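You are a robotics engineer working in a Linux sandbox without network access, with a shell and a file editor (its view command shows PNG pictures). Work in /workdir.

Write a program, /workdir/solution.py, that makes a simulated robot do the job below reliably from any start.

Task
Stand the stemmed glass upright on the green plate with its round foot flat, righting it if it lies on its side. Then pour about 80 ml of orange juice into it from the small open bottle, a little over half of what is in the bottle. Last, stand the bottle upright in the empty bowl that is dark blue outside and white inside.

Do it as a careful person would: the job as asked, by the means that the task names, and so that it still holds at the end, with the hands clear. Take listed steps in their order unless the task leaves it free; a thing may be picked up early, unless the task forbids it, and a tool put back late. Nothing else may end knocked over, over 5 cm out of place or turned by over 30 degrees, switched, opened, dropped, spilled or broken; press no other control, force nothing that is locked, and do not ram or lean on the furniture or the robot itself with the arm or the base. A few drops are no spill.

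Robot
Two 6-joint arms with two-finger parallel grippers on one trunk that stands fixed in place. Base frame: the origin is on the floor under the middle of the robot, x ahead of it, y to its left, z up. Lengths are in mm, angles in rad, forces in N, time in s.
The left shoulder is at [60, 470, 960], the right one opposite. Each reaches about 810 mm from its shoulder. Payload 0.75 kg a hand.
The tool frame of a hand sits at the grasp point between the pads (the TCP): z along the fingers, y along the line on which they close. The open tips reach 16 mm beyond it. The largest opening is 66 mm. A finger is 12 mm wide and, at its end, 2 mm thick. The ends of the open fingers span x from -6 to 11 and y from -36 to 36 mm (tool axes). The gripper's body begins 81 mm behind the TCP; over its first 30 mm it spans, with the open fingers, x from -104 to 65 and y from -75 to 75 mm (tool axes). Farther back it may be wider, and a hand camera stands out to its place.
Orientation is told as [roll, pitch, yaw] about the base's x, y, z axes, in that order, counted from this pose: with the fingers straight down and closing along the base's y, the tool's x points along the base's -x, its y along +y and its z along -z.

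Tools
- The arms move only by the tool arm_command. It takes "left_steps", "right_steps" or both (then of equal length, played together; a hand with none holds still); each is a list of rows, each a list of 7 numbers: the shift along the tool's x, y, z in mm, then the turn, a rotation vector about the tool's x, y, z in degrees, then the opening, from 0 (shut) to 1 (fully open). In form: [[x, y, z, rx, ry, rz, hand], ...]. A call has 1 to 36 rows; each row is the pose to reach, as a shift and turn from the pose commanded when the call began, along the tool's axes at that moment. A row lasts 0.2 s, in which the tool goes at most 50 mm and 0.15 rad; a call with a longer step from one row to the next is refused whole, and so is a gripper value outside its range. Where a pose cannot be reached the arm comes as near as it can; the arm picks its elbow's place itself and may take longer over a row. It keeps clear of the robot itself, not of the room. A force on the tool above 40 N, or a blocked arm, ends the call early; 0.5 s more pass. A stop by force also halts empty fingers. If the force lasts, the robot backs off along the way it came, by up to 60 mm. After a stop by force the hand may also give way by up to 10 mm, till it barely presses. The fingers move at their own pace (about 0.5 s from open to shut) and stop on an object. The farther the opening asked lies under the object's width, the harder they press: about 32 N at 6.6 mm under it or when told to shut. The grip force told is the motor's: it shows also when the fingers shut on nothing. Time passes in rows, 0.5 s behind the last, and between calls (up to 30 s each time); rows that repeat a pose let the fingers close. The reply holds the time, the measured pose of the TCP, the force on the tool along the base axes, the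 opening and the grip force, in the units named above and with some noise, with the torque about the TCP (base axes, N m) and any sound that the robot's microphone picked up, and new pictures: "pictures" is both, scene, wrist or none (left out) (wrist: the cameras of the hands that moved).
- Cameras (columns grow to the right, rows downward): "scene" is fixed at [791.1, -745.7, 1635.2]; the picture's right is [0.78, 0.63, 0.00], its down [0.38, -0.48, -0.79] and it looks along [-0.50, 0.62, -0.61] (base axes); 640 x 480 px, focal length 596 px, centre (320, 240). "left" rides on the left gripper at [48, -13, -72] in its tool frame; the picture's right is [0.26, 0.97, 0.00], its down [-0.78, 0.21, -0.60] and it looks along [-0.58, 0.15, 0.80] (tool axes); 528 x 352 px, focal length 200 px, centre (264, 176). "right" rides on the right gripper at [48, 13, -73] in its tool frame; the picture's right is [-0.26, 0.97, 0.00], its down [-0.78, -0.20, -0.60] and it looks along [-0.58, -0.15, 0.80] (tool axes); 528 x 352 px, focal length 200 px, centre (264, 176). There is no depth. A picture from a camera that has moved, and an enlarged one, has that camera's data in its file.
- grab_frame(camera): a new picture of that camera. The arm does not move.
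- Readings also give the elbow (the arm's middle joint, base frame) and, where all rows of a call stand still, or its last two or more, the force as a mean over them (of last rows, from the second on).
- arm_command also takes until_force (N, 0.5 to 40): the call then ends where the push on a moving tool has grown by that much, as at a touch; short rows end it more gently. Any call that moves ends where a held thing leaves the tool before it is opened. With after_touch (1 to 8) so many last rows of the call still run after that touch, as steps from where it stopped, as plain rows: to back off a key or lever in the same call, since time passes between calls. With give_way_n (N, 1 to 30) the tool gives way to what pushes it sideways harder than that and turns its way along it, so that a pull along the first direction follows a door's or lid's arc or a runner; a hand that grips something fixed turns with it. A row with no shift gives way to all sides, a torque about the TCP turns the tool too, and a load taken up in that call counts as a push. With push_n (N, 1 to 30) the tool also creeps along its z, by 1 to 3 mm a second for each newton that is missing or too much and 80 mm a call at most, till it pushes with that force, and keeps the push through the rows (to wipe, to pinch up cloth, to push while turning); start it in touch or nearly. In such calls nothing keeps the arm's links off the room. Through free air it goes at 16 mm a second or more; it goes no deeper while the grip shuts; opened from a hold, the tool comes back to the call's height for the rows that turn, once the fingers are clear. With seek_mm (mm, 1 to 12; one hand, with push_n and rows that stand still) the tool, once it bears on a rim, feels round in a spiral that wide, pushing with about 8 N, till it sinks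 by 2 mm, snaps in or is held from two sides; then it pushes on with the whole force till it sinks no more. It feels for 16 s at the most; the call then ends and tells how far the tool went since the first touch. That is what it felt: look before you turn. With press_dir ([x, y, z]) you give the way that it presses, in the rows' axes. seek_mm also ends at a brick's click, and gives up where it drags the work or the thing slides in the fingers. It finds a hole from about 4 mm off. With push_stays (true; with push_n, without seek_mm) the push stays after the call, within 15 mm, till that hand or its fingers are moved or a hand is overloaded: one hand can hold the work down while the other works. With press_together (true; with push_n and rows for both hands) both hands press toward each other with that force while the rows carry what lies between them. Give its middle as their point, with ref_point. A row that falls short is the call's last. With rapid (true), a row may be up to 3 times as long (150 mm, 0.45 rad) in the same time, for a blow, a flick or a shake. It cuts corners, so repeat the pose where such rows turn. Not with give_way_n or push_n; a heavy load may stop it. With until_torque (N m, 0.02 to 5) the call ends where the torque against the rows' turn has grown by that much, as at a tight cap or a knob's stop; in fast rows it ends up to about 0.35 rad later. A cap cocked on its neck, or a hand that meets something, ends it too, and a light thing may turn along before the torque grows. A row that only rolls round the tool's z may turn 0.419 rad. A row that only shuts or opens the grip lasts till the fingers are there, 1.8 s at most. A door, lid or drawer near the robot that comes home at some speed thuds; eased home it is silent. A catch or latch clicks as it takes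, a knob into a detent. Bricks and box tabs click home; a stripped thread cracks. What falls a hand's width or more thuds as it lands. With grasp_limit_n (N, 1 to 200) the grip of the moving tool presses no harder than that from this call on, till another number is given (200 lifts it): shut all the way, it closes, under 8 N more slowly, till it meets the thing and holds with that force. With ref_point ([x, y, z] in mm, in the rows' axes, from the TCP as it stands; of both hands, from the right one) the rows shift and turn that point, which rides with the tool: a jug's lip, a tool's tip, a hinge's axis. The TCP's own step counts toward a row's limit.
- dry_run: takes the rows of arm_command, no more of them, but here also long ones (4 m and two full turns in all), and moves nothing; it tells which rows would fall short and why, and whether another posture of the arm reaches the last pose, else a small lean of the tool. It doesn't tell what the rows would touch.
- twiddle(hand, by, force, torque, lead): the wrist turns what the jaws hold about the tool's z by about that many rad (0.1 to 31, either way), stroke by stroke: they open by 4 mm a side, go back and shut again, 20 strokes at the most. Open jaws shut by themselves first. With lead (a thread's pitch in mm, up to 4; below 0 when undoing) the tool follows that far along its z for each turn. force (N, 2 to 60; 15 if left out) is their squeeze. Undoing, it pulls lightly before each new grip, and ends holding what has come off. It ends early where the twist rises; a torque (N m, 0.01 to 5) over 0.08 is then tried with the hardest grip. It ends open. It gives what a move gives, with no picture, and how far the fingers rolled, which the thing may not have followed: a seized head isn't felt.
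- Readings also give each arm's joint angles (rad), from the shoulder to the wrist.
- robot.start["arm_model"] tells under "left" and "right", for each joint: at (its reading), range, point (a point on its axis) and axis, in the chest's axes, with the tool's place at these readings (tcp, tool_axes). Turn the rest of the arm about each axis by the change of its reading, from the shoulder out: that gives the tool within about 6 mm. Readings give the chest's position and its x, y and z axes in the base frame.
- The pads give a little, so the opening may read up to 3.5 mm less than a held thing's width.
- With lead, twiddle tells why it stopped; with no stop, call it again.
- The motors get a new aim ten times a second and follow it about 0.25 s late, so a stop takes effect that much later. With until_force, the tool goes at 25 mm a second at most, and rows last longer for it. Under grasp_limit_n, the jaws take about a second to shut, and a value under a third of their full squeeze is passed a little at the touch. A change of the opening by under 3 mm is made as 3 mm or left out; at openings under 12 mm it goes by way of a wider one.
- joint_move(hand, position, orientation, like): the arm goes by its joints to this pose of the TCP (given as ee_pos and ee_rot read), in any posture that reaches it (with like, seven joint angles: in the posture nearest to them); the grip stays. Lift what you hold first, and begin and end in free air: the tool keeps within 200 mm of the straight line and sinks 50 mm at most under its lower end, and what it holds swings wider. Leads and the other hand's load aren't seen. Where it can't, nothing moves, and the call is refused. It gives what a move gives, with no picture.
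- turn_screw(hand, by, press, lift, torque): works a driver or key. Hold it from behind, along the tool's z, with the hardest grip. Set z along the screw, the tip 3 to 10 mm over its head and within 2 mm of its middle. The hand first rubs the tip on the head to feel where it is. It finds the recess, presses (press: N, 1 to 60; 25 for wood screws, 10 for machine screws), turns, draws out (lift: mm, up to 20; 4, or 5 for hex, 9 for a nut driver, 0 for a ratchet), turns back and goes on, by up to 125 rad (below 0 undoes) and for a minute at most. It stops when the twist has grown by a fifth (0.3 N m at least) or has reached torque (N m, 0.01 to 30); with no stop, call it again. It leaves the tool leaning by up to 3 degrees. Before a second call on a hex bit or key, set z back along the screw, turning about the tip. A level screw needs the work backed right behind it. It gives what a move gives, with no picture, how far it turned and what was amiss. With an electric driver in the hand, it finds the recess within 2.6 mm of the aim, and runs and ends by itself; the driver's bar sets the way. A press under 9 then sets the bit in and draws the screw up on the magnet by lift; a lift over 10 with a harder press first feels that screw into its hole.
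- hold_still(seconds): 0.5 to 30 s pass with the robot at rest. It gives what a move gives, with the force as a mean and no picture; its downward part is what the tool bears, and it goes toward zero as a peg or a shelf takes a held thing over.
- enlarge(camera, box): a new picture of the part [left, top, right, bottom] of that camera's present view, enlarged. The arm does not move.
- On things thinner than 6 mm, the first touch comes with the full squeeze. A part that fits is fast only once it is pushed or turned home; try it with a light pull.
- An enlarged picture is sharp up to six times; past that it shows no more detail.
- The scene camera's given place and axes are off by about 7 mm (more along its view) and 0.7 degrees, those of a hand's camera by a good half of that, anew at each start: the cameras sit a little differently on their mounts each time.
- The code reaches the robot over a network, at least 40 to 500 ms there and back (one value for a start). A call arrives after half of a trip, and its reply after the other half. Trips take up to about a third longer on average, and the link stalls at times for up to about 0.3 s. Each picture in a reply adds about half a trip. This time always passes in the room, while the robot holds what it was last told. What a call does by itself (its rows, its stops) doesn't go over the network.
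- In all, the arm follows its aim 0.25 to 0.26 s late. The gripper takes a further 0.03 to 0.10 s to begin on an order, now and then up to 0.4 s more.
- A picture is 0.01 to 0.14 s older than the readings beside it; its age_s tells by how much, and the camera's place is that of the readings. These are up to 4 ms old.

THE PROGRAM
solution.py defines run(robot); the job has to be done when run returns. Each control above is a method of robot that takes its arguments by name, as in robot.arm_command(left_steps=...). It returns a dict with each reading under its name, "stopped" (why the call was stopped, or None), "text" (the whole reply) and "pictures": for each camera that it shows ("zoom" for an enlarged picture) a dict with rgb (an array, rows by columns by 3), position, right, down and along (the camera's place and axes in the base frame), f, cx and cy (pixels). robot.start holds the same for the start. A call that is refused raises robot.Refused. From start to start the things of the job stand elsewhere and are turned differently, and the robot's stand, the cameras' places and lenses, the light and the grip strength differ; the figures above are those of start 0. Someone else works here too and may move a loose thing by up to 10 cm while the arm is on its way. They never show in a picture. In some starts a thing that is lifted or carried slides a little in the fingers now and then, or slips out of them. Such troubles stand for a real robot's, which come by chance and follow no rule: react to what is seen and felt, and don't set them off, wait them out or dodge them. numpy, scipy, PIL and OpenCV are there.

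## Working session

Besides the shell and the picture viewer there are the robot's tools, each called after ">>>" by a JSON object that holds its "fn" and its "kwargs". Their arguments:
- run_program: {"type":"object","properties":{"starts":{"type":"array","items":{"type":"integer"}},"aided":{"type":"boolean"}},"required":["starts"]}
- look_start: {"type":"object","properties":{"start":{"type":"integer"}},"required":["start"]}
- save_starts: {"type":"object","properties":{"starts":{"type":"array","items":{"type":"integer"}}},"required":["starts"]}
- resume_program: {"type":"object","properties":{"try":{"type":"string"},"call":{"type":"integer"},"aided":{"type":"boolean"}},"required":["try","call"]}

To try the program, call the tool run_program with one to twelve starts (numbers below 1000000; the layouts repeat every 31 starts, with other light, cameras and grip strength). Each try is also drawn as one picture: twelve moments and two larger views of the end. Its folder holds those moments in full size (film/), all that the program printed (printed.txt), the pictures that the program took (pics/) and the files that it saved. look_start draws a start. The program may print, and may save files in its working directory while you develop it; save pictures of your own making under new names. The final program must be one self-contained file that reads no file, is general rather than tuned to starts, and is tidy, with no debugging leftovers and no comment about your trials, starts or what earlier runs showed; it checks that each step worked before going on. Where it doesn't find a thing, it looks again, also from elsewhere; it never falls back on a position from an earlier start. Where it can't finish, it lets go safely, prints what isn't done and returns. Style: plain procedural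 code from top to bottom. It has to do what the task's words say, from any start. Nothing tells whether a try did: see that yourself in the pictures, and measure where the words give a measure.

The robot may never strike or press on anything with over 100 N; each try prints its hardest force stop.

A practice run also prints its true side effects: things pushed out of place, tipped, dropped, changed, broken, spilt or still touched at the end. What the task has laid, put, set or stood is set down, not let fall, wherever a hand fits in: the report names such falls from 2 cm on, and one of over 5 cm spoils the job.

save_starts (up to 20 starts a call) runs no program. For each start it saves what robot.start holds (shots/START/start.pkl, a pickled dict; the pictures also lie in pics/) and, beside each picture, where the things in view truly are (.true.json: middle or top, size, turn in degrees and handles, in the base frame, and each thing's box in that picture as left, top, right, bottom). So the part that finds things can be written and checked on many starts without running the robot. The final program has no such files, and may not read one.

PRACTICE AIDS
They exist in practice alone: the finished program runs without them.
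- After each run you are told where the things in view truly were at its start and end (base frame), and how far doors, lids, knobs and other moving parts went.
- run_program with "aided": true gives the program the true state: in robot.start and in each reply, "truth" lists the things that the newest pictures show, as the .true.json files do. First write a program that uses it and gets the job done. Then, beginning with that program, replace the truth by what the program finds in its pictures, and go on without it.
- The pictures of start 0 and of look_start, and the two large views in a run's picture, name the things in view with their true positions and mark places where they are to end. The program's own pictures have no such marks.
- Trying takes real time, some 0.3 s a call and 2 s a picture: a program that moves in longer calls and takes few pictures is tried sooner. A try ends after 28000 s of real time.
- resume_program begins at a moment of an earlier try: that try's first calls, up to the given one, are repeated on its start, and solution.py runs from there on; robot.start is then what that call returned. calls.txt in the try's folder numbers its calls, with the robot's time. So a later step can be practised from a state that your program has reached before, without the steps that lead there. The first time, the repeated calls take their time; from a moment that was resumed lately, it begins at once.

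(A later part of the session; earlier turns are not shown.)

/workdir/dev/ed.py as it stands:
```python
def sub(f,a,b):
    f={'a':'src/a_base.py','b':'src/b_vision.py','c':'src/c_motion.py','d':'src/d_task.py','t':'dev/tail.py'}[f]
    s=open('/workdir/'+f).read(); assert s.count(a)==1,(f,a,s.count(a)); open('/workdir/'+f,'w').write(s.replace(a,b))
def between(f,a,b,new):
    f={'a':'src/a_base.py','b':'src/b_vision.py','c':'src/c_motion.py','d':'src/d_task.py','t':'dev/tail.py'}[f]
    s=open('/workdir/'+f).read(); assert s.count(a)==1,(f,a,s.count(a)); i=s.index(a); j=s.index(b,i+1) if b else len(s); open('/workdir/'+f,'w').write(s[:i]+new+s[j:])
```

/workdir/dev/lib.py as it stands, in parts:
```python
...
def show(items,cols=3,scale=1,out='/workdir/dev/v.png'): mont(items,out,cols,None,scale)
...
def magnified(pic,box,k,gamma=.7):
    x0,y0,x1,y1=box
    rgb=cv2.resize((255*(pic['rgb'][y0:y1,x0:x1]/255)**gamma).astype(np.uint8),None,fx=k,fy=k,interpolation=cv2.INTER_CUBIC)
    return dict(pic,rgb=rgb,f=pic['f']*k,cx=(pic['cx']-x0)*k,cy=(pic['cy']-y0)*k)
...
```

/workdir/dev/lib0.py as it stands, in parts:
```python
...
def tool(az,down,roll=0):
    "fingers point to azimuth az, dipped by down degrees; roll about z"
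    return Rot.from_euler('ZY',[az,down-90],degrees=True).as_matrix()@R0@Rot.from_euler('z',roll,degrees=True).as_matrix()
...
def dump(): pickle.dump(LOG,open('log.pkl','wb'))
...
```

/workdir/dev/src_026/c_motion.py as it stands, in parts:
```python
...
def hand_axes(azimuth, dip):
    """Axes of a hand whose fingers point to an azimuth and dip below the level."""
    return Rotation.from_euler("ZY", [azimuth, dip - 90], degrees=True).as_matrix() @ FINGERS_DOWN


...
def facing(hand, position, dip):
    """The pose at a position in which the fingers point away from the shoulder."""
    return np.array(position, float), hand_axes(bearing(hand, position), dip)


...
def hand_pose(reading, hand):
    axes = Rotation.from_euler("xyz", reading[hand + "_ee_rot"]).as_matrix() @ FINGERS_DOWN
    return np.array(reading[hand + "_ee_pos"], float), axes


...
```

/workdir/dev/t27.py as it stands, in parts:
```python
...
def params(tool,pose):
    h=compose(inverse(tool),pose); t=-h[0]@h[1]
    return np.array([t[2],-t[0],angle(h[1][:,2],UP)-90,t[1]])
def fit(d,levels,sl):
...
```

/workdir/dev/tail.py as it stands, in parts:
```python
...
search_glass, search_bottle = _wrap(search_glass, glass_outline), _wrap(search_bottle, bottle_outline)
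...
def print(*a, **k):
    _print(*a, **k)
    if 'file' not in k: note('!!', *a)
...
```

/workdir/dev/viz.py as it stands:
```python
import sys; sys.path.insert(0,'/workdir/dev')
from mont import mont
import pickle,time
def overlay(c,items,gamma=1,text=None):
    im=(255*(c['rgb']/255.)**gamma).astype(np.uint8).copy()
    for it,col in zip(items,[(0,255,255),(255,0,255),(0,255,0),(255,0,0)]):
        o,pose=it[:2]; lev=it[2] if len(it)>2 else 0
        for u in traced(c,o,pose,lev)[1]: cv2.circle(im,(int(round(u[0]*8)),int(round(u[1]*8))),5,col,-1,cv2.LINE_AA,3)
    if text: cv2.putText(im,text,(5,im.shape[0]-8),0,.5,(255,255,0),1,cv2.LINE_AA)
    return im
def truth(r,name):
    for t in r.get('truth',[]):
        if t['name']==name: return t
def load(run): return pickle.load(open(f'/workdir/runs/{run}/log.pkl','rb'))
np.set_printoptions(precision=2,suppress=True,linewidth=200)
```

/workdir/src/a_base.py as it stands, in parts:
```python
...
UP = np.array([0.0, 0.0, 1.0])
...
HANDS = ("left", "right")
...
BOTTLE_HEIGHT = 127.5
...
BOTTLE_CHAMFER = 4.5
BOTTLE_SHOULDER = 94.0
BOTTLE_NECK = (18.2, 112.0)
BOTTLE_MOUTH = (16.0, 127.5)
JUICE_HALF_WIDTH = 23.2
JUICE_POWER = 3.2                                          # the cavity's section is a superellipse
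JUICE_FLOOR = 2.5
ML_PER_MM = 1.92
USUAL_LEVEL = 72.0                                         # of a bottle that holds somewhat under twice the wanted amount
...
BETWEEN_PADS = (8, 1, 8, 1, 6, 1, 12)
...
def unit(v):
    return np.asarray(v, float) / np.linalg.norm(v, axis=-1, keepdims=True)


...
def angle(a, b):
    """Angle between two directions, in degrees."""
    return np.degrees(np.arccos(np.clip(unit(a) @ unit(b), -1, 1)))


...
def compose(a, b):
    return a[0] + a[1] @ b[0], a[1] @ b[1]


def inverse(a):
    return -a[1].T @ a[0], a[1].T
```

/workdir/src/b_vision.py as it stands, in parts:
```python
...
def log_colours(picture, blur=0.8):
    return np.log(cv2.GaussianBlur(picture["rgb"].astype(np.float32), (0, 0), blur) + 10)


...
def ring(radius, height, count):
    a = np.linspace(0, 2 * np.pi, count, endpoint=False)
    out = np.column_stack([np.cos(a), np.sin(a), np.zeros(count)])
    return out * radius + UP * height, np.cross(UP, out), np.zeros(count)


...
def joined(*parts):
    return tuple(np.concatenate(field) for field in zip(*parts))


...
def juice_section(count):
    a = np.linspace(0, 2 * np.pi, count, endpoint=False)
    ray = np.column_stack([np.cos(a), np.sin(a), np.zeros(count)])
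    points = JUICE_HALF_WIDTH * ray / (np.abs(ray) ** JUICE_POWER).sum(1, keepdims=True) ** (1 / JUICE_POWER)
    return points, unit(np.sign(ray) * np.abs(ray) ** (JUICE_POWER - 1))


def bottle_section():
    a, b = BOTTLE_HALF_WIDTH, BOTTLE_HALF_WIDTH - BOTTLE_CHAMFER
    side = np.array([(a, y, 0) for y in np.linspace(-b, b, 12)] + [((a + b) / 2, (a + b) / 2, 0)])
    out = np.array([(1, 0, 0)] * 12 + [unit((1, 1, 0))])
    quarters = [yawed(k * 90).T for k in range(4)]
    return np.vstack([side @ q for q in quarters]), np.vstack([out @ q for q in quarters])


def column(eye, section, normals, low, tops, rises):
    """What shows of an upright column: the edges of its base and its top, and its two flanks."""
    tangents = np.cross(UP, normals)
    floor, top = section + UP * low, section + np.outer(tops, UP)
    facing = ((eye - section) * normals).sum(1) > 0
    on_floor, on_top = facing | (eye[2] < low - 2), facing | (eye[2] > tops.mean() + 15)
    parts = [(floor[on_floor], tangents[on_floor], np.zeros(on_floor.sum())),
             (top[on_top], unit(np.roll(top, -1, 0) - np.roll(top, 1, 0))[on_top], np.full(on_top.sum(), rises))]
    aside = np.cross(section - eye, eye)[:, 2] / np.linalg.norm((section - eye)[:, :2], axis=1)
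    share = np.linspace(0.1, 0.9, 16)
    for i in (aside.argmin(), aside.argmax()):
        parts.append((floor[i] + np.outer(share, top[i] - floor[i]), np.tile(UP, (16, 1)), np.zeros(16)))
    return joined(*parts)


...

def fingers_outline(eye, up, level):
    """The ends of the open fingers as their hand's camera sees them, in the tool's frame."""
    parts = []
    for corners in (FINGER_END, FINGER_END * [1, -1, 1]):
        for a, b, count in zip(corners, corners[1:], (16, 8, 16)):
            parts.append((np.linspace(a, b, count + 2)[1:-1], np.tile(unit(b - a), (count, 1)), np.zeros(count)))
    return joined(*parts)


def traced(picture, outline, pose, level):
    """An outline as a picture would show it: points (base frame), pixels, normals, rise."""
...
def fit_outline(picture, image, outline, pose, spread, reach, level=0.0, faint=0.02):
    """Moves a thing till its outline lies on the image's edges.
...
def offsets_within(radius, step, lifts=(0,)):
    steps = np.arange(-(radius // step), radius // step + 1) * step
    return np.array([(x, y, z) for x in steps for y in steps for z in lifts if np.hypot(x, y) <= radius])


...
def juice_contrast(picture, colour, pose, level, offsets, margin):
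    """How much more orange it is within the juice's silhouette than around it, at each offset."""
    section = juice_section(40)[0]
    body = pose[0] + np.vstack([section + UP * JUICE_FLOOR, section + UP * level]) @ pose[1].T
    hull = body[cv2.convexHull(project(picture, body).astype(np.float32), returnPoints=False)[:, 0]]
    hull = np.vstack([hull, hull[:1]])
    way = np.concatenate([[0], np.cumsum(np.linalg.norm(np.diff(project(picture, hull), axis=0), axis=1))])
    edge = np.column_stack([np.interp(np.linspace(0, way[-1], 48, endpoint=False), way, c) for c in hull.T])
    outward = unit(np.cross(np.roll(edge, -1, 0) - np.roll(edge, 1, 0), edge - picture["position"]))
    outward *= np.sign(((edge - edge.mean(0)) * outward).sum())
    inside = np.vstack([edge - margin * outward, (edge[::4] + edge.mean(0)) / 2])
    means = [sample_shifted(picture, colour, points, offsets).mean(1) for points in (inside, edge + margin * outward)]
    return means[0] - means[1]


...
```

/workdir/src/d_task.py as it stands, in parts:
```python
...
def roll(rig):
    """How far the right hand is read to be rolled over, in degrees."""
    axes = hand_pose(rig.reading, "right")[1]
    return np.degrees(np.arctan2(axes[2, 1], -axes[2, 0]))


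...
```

View /workdir/dev/v1.png

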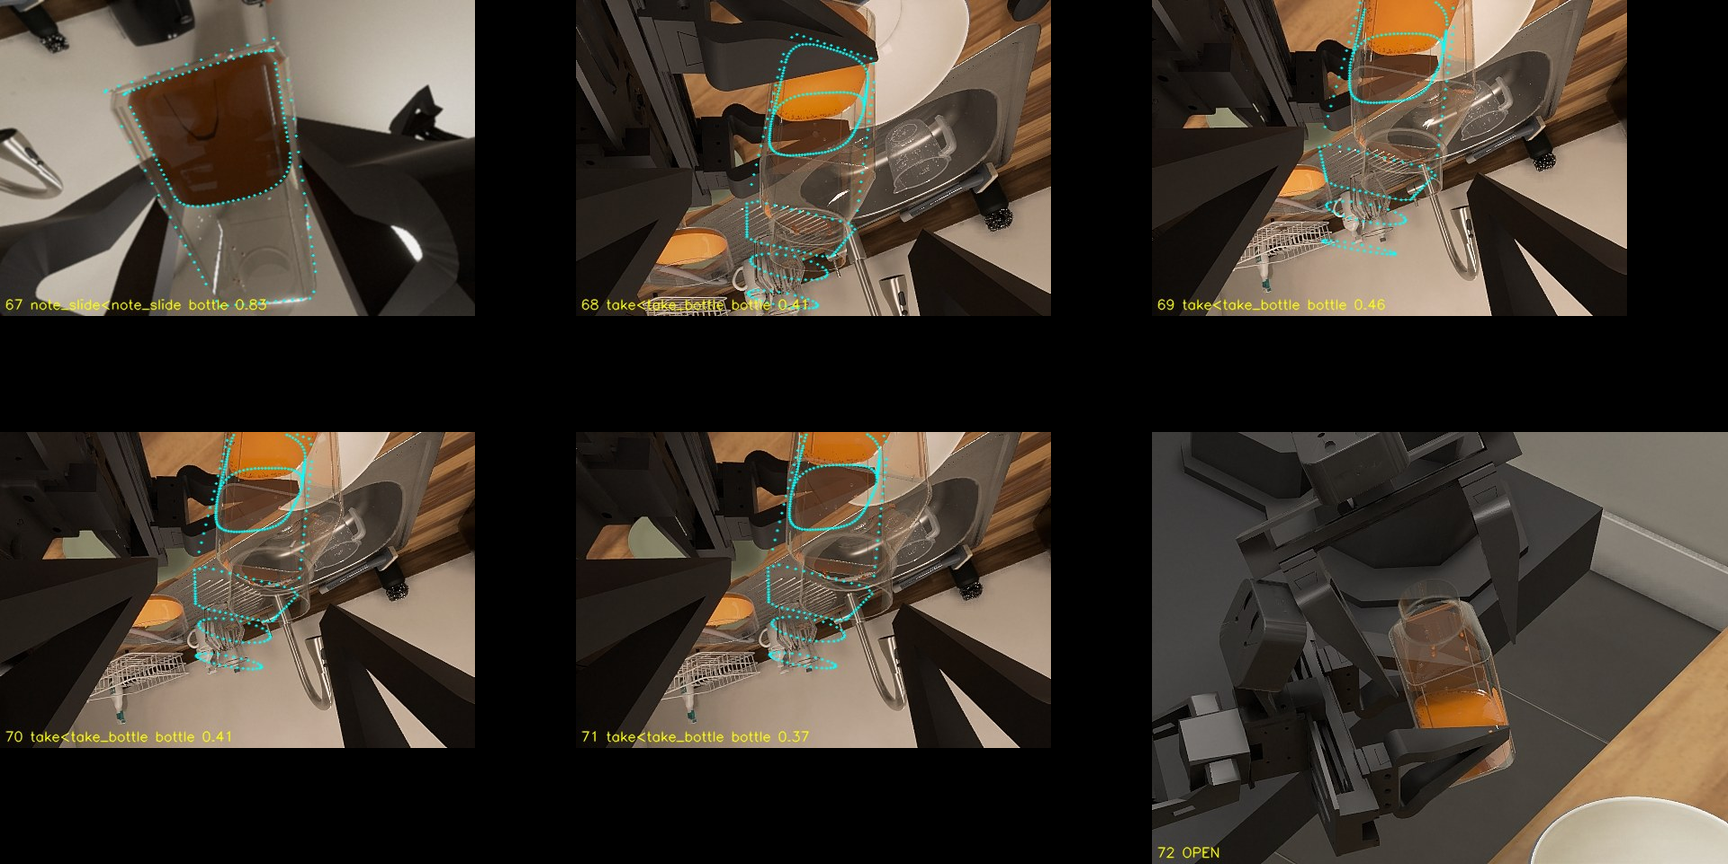

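View /workdir/dev/v.png

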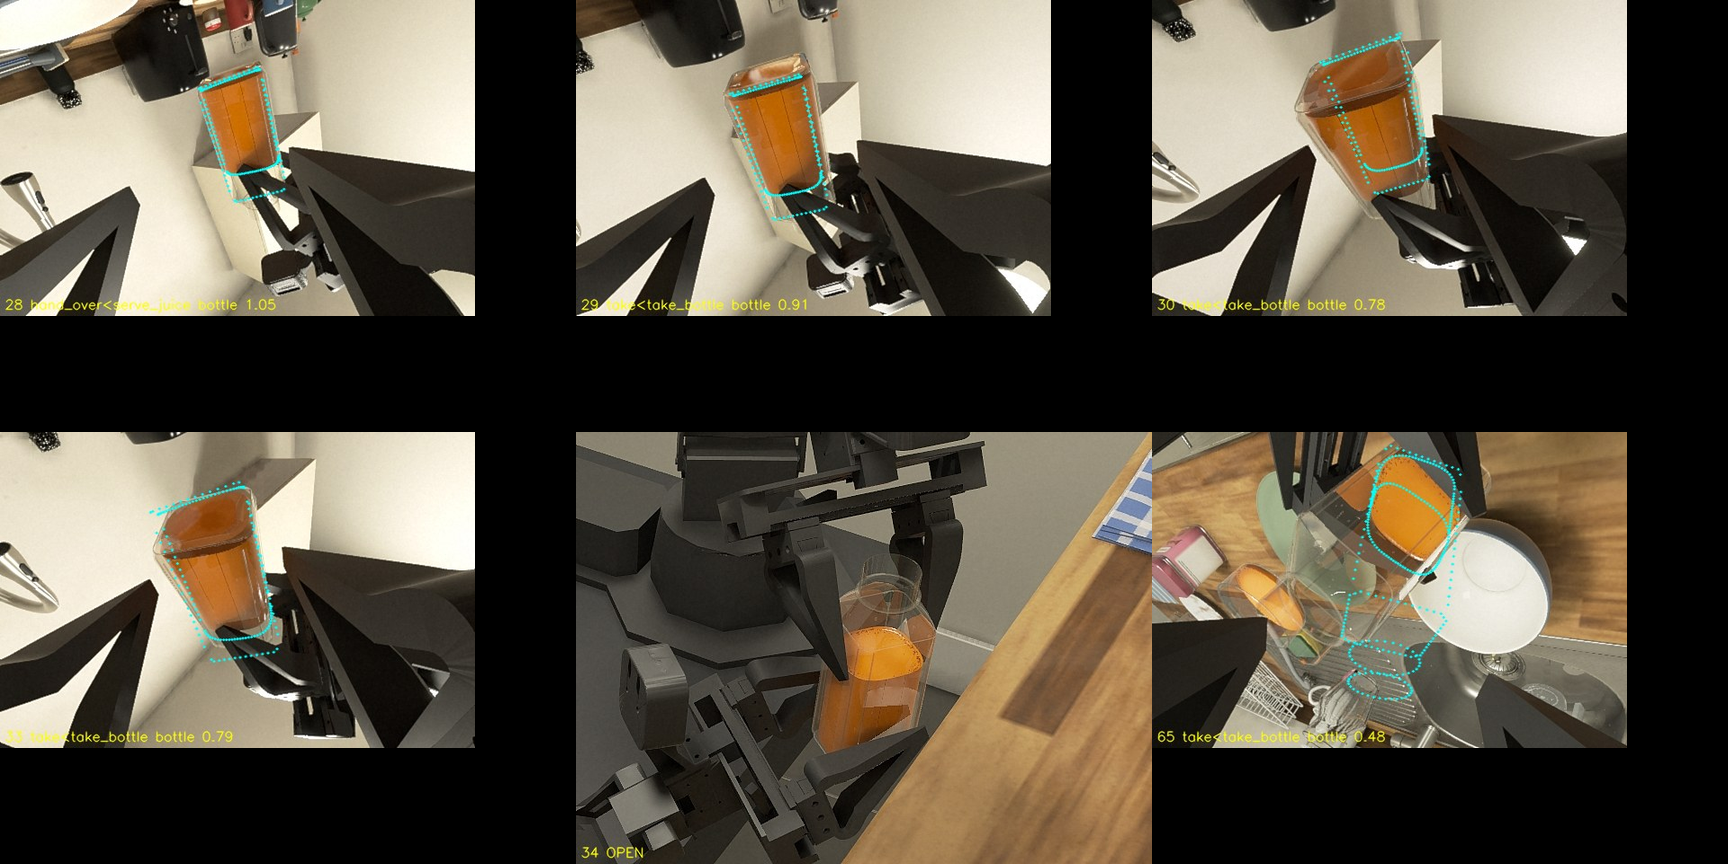

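```bash
cd /workdir && cat > dev/t31.py <<'EOF'
exec(open('/workdir/dev/lib.py').read())
import os
data=[]
for d in sorted(glob.glob('/workdir/runs/02[1236]_*')+glob.glob('/workdir/runs/033_*')):
    run=os.path.basename(d); n=0; last=None; hands={}
    for t,m,r in load(run):
        if t!='fit':
            if 'left_ee_pos' in r: hands={h:hand_pose(r,h) for h in HANDS}
            if t.startswith('measure_juice'): n+=1
            continue
        if not r or not m['outline'].startswith('bottle'): continue
        tr=m['truth'].get('juice bottle')
        if tr is None or tr['centre'][2]<900: continue
        pic=m['picture']; cam='scene'
        for h in HANDS:
            if np.linalg.norm(pic['position']-hands[h][0])<125: cam=h
        who=m['who'].split('<')[0]; high=tr['centre'][2]>1030
        kind={'take':('over' if cam=='right' else 'back' if high else 'pick'),'hand_over':'over0','note_slide':'own','steer':'steerL' if cam=='left' else 'steerR','measure_juice':'measure'}.get(who,who)
        data.append(dict(run=run,v=m['v'],kind=kind,pic=pic,args=m['args'],fit=r,truth=tr,full=n<=1,hands=hands))
pickle.dump(data,open('/workdir/dev/bot.pkl','wb'))
import collections; print(len(data),collections.Counter(d['kind'] for d in data))
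EOF
python dev/t31.py; cat > dev/t32.py <<'EOF'
exec(open('/workdir/dev/lib.py').read())
D=pickle.load(open('/workdir/dev/own.pkl','rb'))
B=pickle.load(open('/workdir/dev/bot.pkl','rb'))
g=lambda r,v:[d for d in B if d['run']==r and d['v']==v][0]['pic']
items=[magnified(D[20]['pic'],(130,50,370,330),3.2,.7)['rgb'],magnified(D[5]['pic'],(130,50,370,330),3.2,.8)['rgb']]
show(items,2,1)
EOF
python dev/t32.py
```

```text
697 Counter({'steerL': 128, 'measure': 114, 'back': 93, 'over': 70, 'steerR': 66, 'pick': 55, 'own': 44, 'seek_bottle': 33, 'pick_bottle': 27, 'over0': 26, '': 23, 'stand_bottle': 18})
```

View /workdir/dev/v.png

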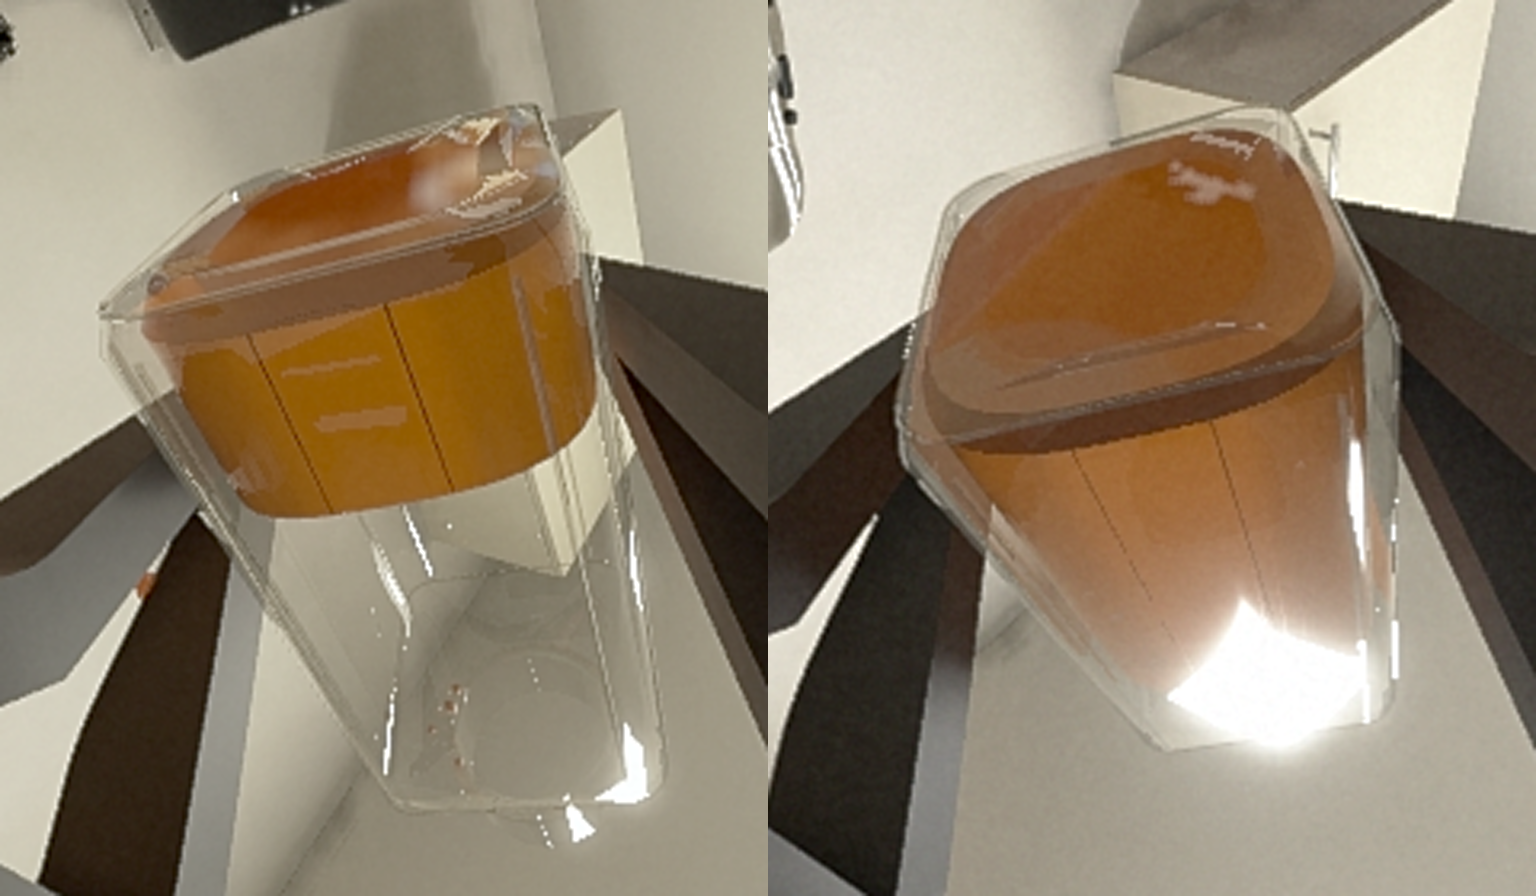

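```bash
cd /workdir && cat > dev/t33.py <<'EOF'
exec(open('/workdir/dev/t27.py').read().split("if __name__")[0])
from multiprocessing import Pool
P0=dict(jw=23.2,jp=3.2,z0=3.0,w0=20.0,z1=6.5,ch=4.5,gi=1.0,gz=1.0,sh=94.0)
def make(P):
    a = np.linspace(0, 2 * np.pi, 88, endpoint=False)
    ray = np.column_stack([np.cos(a), np.sin(a), np.zeros(88)])
    J = ray / (np.abs(ray) ** P['jp']).sum(1, keepdims=True) ** (1 / P['jp']); JN=unit(np.sign(ray) * np.abs(ray) ** (P['jp'] - 1))
    global BOTTLE_CHAMFER; BOTTLE_CHAMFER=P['ch']; W,WN=bottle_section()
    def col(eye,sec,nor,inset,z0,z1,tops,rises,knee):
        tang=np.cross(UP,nor); facing=((eye-sec)*nor).sum(1)>0
        floor=sec*inset+UP*z0; kn=sec+UP*z1; top=sec+np.outer(tops,UP)
        on_top=facing|(eye[2]>tops.mean()+15)
        onf=(facing if not knee else np.zeros(len(sec),bool))|((eye[2]<z0-2)&(~facing if knee else True))
        parts=[(floor[onf],tang[onf],np.zeros(onf.sum())),(top[on_top],unit(np.roll(top,-1,0)-np.roll(top,1,0))[on_top],np.full(on_top.sum(),rises))]
        if knee: parts.append((kn[facing],tang[facing],np.zeros(facing.sum())))
        aside = np.cross(sec - eye, eye)[:, 2] / np.linalg.norm((sec - eye)[:, :2], axis=1)
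        for i in (aside.argmin(), aside.argmax()):
            parts.append((kn[i] + np.outer(np.linspace(.1,.9,16), top[i] - kn[i]), np.tile(UP, (16, 1)), np.zeros(16)))
        return joined(*parts)
    def outline(eye,up,level):
        j=J*P['jw']
        return joined(col(eye,W,WN,1-P['gi']/23.8,0.,P['gz'],np.full(len(W),P['sh']),0.,False),col(eye,j,JN,P['w0']/P['jw'],P['z0'],P['z1'],level-j@up/up[2],1.,True))
    return outline
SET=[i for i in range(48) if i not in (7,8,9,10,11,25,31,32,33,45,21)]
IM={i:log_colours(D[i]['pic']) for i in SET}
def one(a):
    i,P,(pose,level),shifts=a; o=make(P); best=None
    for s in shifts:
        f=fit_outline(D[i]['pic'],IM[i],o,(pose[0]+pose[1][:,2]*s,pose[1]),(8,3,8,3,6,3,6),1.5,level-s,0.03)
        if best is None or f[2]>best[2]: best=f
    return best
if __name__=='__main__':
    cur={i:fit(D[i],[D[i]['level']+k for k in (-10,-5,0,5,10)],6)[:2] for i in SET}
    P=dict(P0); pool=Pool(2)
    def ev(P,shifts=(0,)): return pool.map(one,[(i,P,cur[i],shifts) for i in SET])
    for rnd in range(4):
        r=ev(P,(-5,-2.5,0,2.5)); cur={i:f[:2] for i,f in zip(SET,r)}; best=np.mean([f[2] for f in r]); print(rnd,best,P,flush=True)
        for k,st in dict(jw=.4,jp=.25,z0=.8,w0=1,z1=.8,ch=1,gi=.8,sh=1.5).items():
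            st/=1+rnd/2
            for sg in (1,-1):
                moved=False
                while True:
                    Q=dict(P); Q[k]=round(P[k]+sg*st,2); r=ev(Q); m=np.mean([f[2] for f in r])
                    if m>best: best,P,moved=m,Q,True; cur={i:f[:2] for i,f in zip(SET,r)}
                    else: break
                if moved: break
    print(best,P); pickle.dump((P,cur),open('/workdir/dev/cal.pkl','wb'))
    o=make(P); items=[]
    for i in (20,5,22,40):
        c=magnified(D[i]['pic'],(130,20,400,340),2.4,.7); im=c['rgb'].copy()
        for u in traced(c,o,*cur[i])[1]: cv2.circle(im,(int(u[0]),int(u[1])),2,(0,255,255),-1)
        items.append(im)
    show(items,2,1)
    for i in SET: print(i,D[i]['run'][1:],params(D[i]['tool'],cur[i][0]),'%.1f'%cur[i][1],'obs %.0f'%D[i]['level'])
EOF
time OMP_NUM_THREADS=1 OPENBLAS_NUM_THREADS=1 python dev/t33.py
```

```text
0 0.507807902307104 {'jw': 23.2, 'jp': 3.2, 'z0': 3.0, 'w0': 20.0, 'z1': 6.5, 'ch': 4.5, 'gi': 1.0, 'gz': 1.0, 'sh': 94.0}
1 0.5432043666992963 {'jw': 23.2, 'jp': 3.2, 'z0': 2.2, 'w0': 21.0, 'z1': 6.5, 'ch': 4.5, 'gi': 1.8, 'gz': 1.0, 'sh': 94.0}
2 0.5478010134715464 {'jw': 23.2, 'jp': 3.2, 'z0': 2.2, 'w0': 21.0, 'z1': 5.97, 'ch': 4.5, 'gi': 1.8, 'gz': 1.0, 'sh': 94.0}
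3 0.5562202163231538 {'jw': 23.2, 'jp': 3.2, 'z0': 2.6, 'w0': 21.0, 'z1': 5.97, 'ch': 5.0, 'gi': 2.6, 'gz': 1.0, 'sh': 94.0}
0.5563703243120542 {'jw': 23.2, 'jp': 3.1, 'z0': 2.6, 'w0': 21.0, 'z1': 5.97, 'ch': 5.0, 'gi': 2.6, 'gz': 1.0, 'sh': 94.0}
0 22_start11 [28.9 -2.4 -1.7  0.7] 72.2 obs 71
1 22_start11 [29.  -2.4 -1.6  0.5] 72.2 obs 71
2 22_start11 [28.9 -2.4 -1.5  0.6] 49.2 obs 47
3 22_start11 [28.9 -2.5 -1.5  0.5] 35.6 obs 34
4 22_start2 [24.3 -5.7 -9.2 -0.1] 56.8 obs 71
5 22_start2 [24.2 -5.7 -9.1 -0.1] 41.6 obs 59
6 22_start2 [24.3 -5.7 -9.1 -0.1] 38.1 obs 53
12 22_start4 [32.1 -2.6 -0.1  0.9] 72.5 obs 70
13 22_start4 [32.1 -2.6  0.1  0.8] 70.6 obs 69
14 22_start4 [32.1 -2.6  0.2  0.8] 42.8 obs 41
15 23_start13 [39.  -1.7 -4.9  0.2] 70.9 obs 67
16 23_start2 [31.8 -2.3 -2.6 -0.6] 72.3 obs 73
17 23_start25 [31.7 -2.8 -1.4 -0.7] 72.2 obs 72
18 23_start3 [35.5 -4.7 -0.5  0.5] 71.7 obs 72
19 26_start0 [33.7  0.2  7.4  0.8] 72.7 obs 76
20 26_start0 [33.7 -3.6  2.7  0.8] 27.5 obs 27
22 26_start10 [ 39.1 -10.3  14.9   0.8] 26.7 obs 28
23 26_start12 [43.8 -3.7  2.7 -0.2] 72.6 obs 69
24 26_start12 [46.4 -2.8 10.9  0. ] 32.5 obs 29
26 26_start14 [33.3 -4.5  1.9  0.1] 71.3 obs 74
27 26_start14 [33.3 -4.4  2.   0.1] 27.6 obs 28
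28 26_start16 [31.7 -6.6  2.2 -0.6] 68.4 obs 74
29 26_start16 [41.4 -4.3 13.8  1.5] 37.2 obs 31
30 26_start16 [43.  -7.7 27.3  1.1] 33.6 obs 31
34 26_start17 [34.3 -4.6  2.1 -0.1] 71.0 obs 75
35 26_start17 [34.2 -4.5  2.3  0.1] 28.3 obs 28
36 26_start18 [39.9 -5.3 -2.4  0.8] 71.2 obs 70
37 26_start18 [39.8 -5.1 -2.   0.9] 28.9 obs 28
38 26_start6 [31.  -3.7  4.  -0.5] 72.3 obs 76
39 26_start6 [30.7 -3.5  4.5 -0. ] 27.9 obs 26
40 26_start7 [37.6 -5.4  8.5  0.4] 76.2 obs 83
41 26_start7 [32.6 -5.  11.1  0.3] 36.9 obs 37
42 26_start7 [36.5 -5.8 11.1  0.2] 39.6 obs 37
43 26_start8 [32.9 -6.  -4.4  0.4] 63.8 obs 71
44 26_start8 [39.9 -7.2  5.5 -0.3] 34.8 obs 28
46 26_start9 [34.6 -2.3 -3.6  0.4] 72.2 obs 69
47 26_start9 [34.7 -2.7 -3.4 -0.1] 27.0 obs 25
real	0m52.440s
user	1m24.194s
sys	0m0.303s
```

View /workdir/dev/v.png

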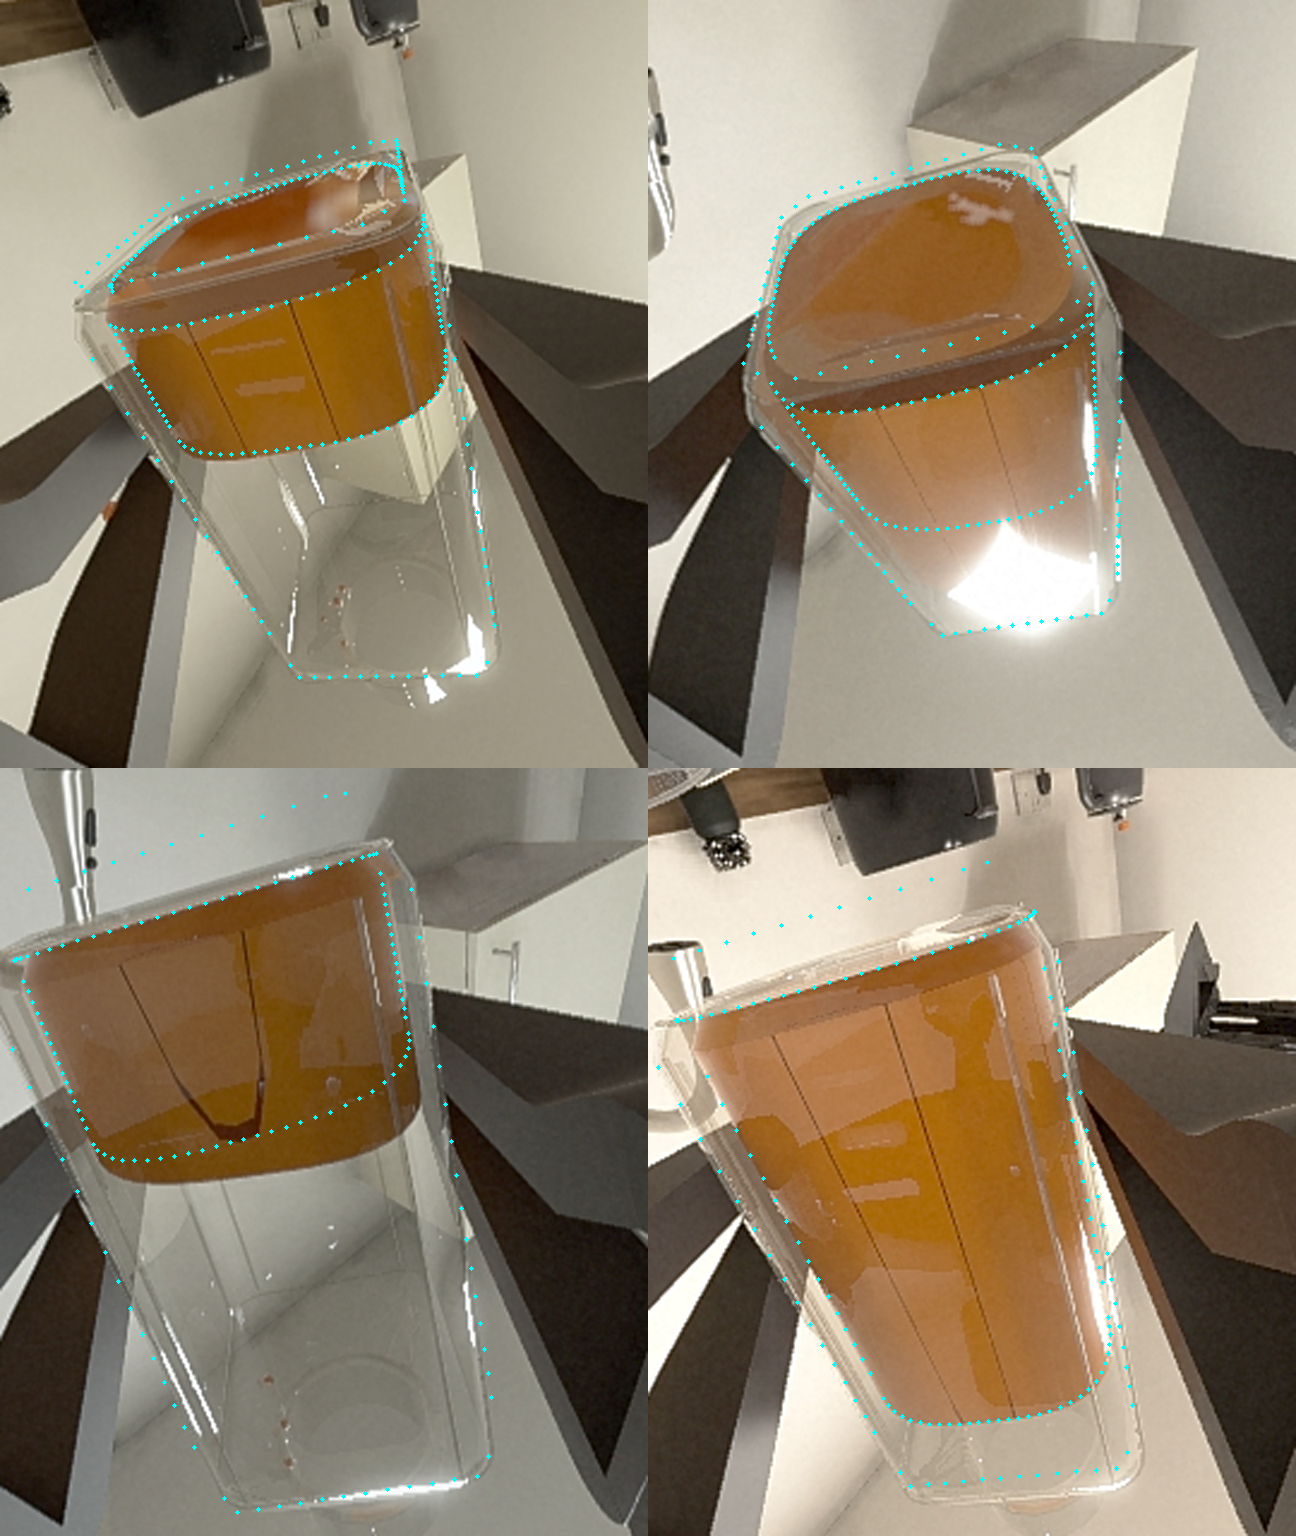

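```bash
cd /workdir && python - <<'EOF'
exec(open('/workdir/dev/ed.py').read())
between('b','def column(','def fingers_outline','''def column(eye, section, normals, bevel, tops, rises):
    """What shows of an upright column: its flanks, its top edge, and both edges of the bevel at its base.

    bevel: how far the floor is set in, its height, and the height at which the wall begins.
    """
    inset, low, high = bevel
    floor, knee, top = section - inset * normals + UP * low, section + UP * high, section + np.outer(tops, UP)
    wall_shows = ((eye - section) * normals).sum(1) > 0
    bevel_shows = ((eye - knee) * (normals * (high - low) - UP * inset)).sum(1) > 0
    edges = ((floor, bevel_shows | (eye[2] < low), 0.0), (knee, wall_shows & (high > low), 0.0),
             (top, wall_shows | (eye[2] > tops.mean() + 15), rises))
    parts = [(edge[shows], unit(np.roll(edge, -1, 0) - np.roll(edge, 1, 0))[shows], np.full(shows.sum(), rise))
             for edge, shows, rise in edges]
    aside = np.cross(section - eye, eye)[:, 2] / np.linalg.norm((section - eye)[:, :2], axis=1)
    for i in (aside.argmin(), aside.argmax()):
        parts.append((np.linspace(knee[i], top[i], 20)[2:-2], np.tile(UP, (16, 1)), np.zeros(16)))
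    return joined(*parts)


def bottle_outline(eye, up, level):
    """The bottle, about upright, with its juice. From low down its body hides its neck."""
    (wall, wall_normals), (juice, juice_normals) = bottle_section(), juice_section(88)
    neck = [ring(*BOTTLE_NECK, 30), ring(*BOTTLE_MOUTH, 30)] if eye[2] > BOTTLE_HEIGHT / 2 else []
    return joined(column(eye, wall, wall_normals, BOTTLE_BEVEL, np.full(len(wall), BOTTLE_SHOULDER), 0.0),
                  column(eye, juice, juice_normals, JUICE_BEVEL, level - juice @ up / up[2], 1.0), *neck)


''')
sub('b','''    edges = ((floor, bevel_shows | (eye[2] < low), 0.0), (knee, wall_shows & (high > low), 0.0),''','''    edges = ((floor, bevel_shows | (eye[2] < low), 0.0), (knee, wall_shows, 0.0),''')
sub('a','JUICE_FLOOR = 2.5\n','JUICE_BEVEL = (2.2, 2.6, 6.0)\n')
sub('a','BOTTLE_SHOULDER = 94.0\n','BOTTLE_BEVEL = (0.6, 1.0, 3.0)                             # inset and height of the floor, height of the wall\'s foot\nBOTTLE_SHOULDER = 94.0\n')
sub('b','section + UP * JUICE_FLOOR, section + UP * level','section + UP * JUICE_BEVEL[1], section + UP * level')
EOF
cat > dev/t34.py <<'EOF'
exec(open('/workdir/dev/lib.py').read())
from multiprocessing import Pool
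np.set_printoptions(precision=1,suppress=True,linewidth=200)
D=pickle.load(open('/workdir/dev/own.pkl','rb'))
for d in pickle.load(open('/workdir/dev/bot.pkl','rb')):
    if d['kind']=='own' and d['truth'].get('tilt',0)<30: D.append(dict(run=d['run'],pic=d['pic'],tool=d['hands']['right'],level=d['args'][0][2][1],truth=d['truth']))
D=[d for i,d in enumerate(D) if i not in (31,32,33)]
def gripped(grip,deep,dip):
    axes=hand_axes(0,dip).T
    return np.array([0,0,deep])-axes[:,2]*grip,axes
def params(tool,pose):
    h=compose(inverse(tool),pose); t=-h[0]@h[1]
    return np.array([t[2],-t[0],angle(h[1][:,2],UP)-90,t[1]])
def fit(i):
    d=D[i]; tool=d['tool']
    guesses=[(compose(tool,gripped(34,-3,dip)),l) for dip in range(-22,27,6) for l in d['level']+np.arange(-12,13,6)]
    return search_bottle(d['pic'],guesses,offsets_within(18, 2)[:, [0, 2, 1]] @ tool[1].T,2,BETWEEN_PADS)
def setp(P):
    global JUICE_BEVEL,BOTTLE_BEVEL,BOTTLE_SHOULDER,JUICE_HALF_WIDTH,BOTTLE_CHAMFER
    JUICE_BEVEL=(P['ji'],P['z0'],P['z1']); BOTTLE_BEVEL=(P['gi'],P['g0'],P['g1']); BOTTLE_SHOULDER=P['sh']; JUICE_HALF_WIDTH=P['jw']; BOTTLE_CHAMFER=P['ch']
IM={}
def one(a):
    i,P,(pose,level),shifts=a; setp(P)
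    if i not in IM: IM[i]=log_colours(D[i]['pic'])
    return max((fit_outline(D[i]['pic'],IM[i],bottle_outline,(pose[0]+pose[1][:,2]*s,pose[1]),(8,3,8,3,6,3,6),1.5,level-s,0.03) for s in shifts),key=lambda f:f[2])
if __name__=='__main__':
    pool=Pool(2); R=pool.map(fit,range(len(D)))
    if 'cal' in sys.argv:
        P=dict(ji=2.2,z0=2.6,z1=6.,gi=.6,g0=1.,g1=3.,sh=94.,jw=23.2,ch=4.5); cur=[r[:2] for r in R]
        def ev(P,shifts=(0,)): return pool.map(one,[(i,P,c,shifts) for i,c in enumerate(cur)])
        for rnd in range(3):
            r=ev(P,(-3,0,3)); cur=[f[:2] for f in r]; best=np.mean([f[2] for f in r]); print(rnd,best,P,flush=True)
            for k,st in dict(ji=.6,z0=.6,z1=.6,gi=.5,g0=.7,g1=.8,sh=1,jw=.3,ch=1).items():
                for sg in (1,-1):
                    moved=False
                    while True:
                        Q=dict(P); Q[k]=round(P[k]+sg*st/(1+rnd/2),2); r=ev(Q); m=np.mean([f[2] for f in r])
                        if m>best: best,P,moved=m,Q,True; cur=[f[:2] for f in r]
                        else: break
                    if moved: break
        print(best,P); setp(P); R=r
    else:
        import itertools
        for run,g in itertools.groupby(range(len(D)),key=lambda i:D[i]['run']):
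            print(run[1:].ljust(10),' | '.join('%d: %.0f %.0f %.0f L%.0f m%.0f'%(i,*params(D[i]['tool'],R[i][0])[:3],R[i][1],R[i][2]*100) for i in g))
    items=[]
    for i in [int(a) for a in sys.argv[1:] if a.isdigit()]:
        c=magnified(D[i]['pic'],(130,20,400,340),2,.7); im=c['rgb'].copy()
        for u in traced(c,bottle_outline,*R[i][:2])[1]: cv2.circle(im,(int(u[0]),int(u[1])),2,(0,255,255),-1)
        items.append(im)
    if items: show(items,3,1)
EOF
export OMP_NUM_THREADS=1 OPENBLAS_NUM_THREADS=1; time python dev/t34.py; time python dev/t34.py cal 20 5 22 37 60 66
```

```text
Traceback (most recent call last):
  File "/workdir/dev/t34.py", line 6, in <module>
    if d['kind']=='own' and d['truth'].get('tilt',0)<30: D.append(dict(run=d['run'],pic=d['pic'],tool=d['hands']['right'],level=d['args'][0][2][1],truth=d['truth']))
                                                                                                                                ~~~~~~~~~~~~^^^
IndexError: list index out of range

real	0m0.892s
user	0m0.332s
sys	0m0.544s
Traceback (most recent call last):
  File "/workdir/dev/t34.py", line 6, in <module>
    if d['kind']=='own' and d['truth'].get('tilt',0)<30: D.append(dict(run=d['run'],pic=d['pic'],tool=d['hands']['right'],level=d['args'][0][2][1],truth=d['truth']))
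                                                                                                                                ~~~~~~~~~~~~^^^
IndexError: list index out of range

real	0m0.725s
user	0m0.336s
sys	0m0.388s
```

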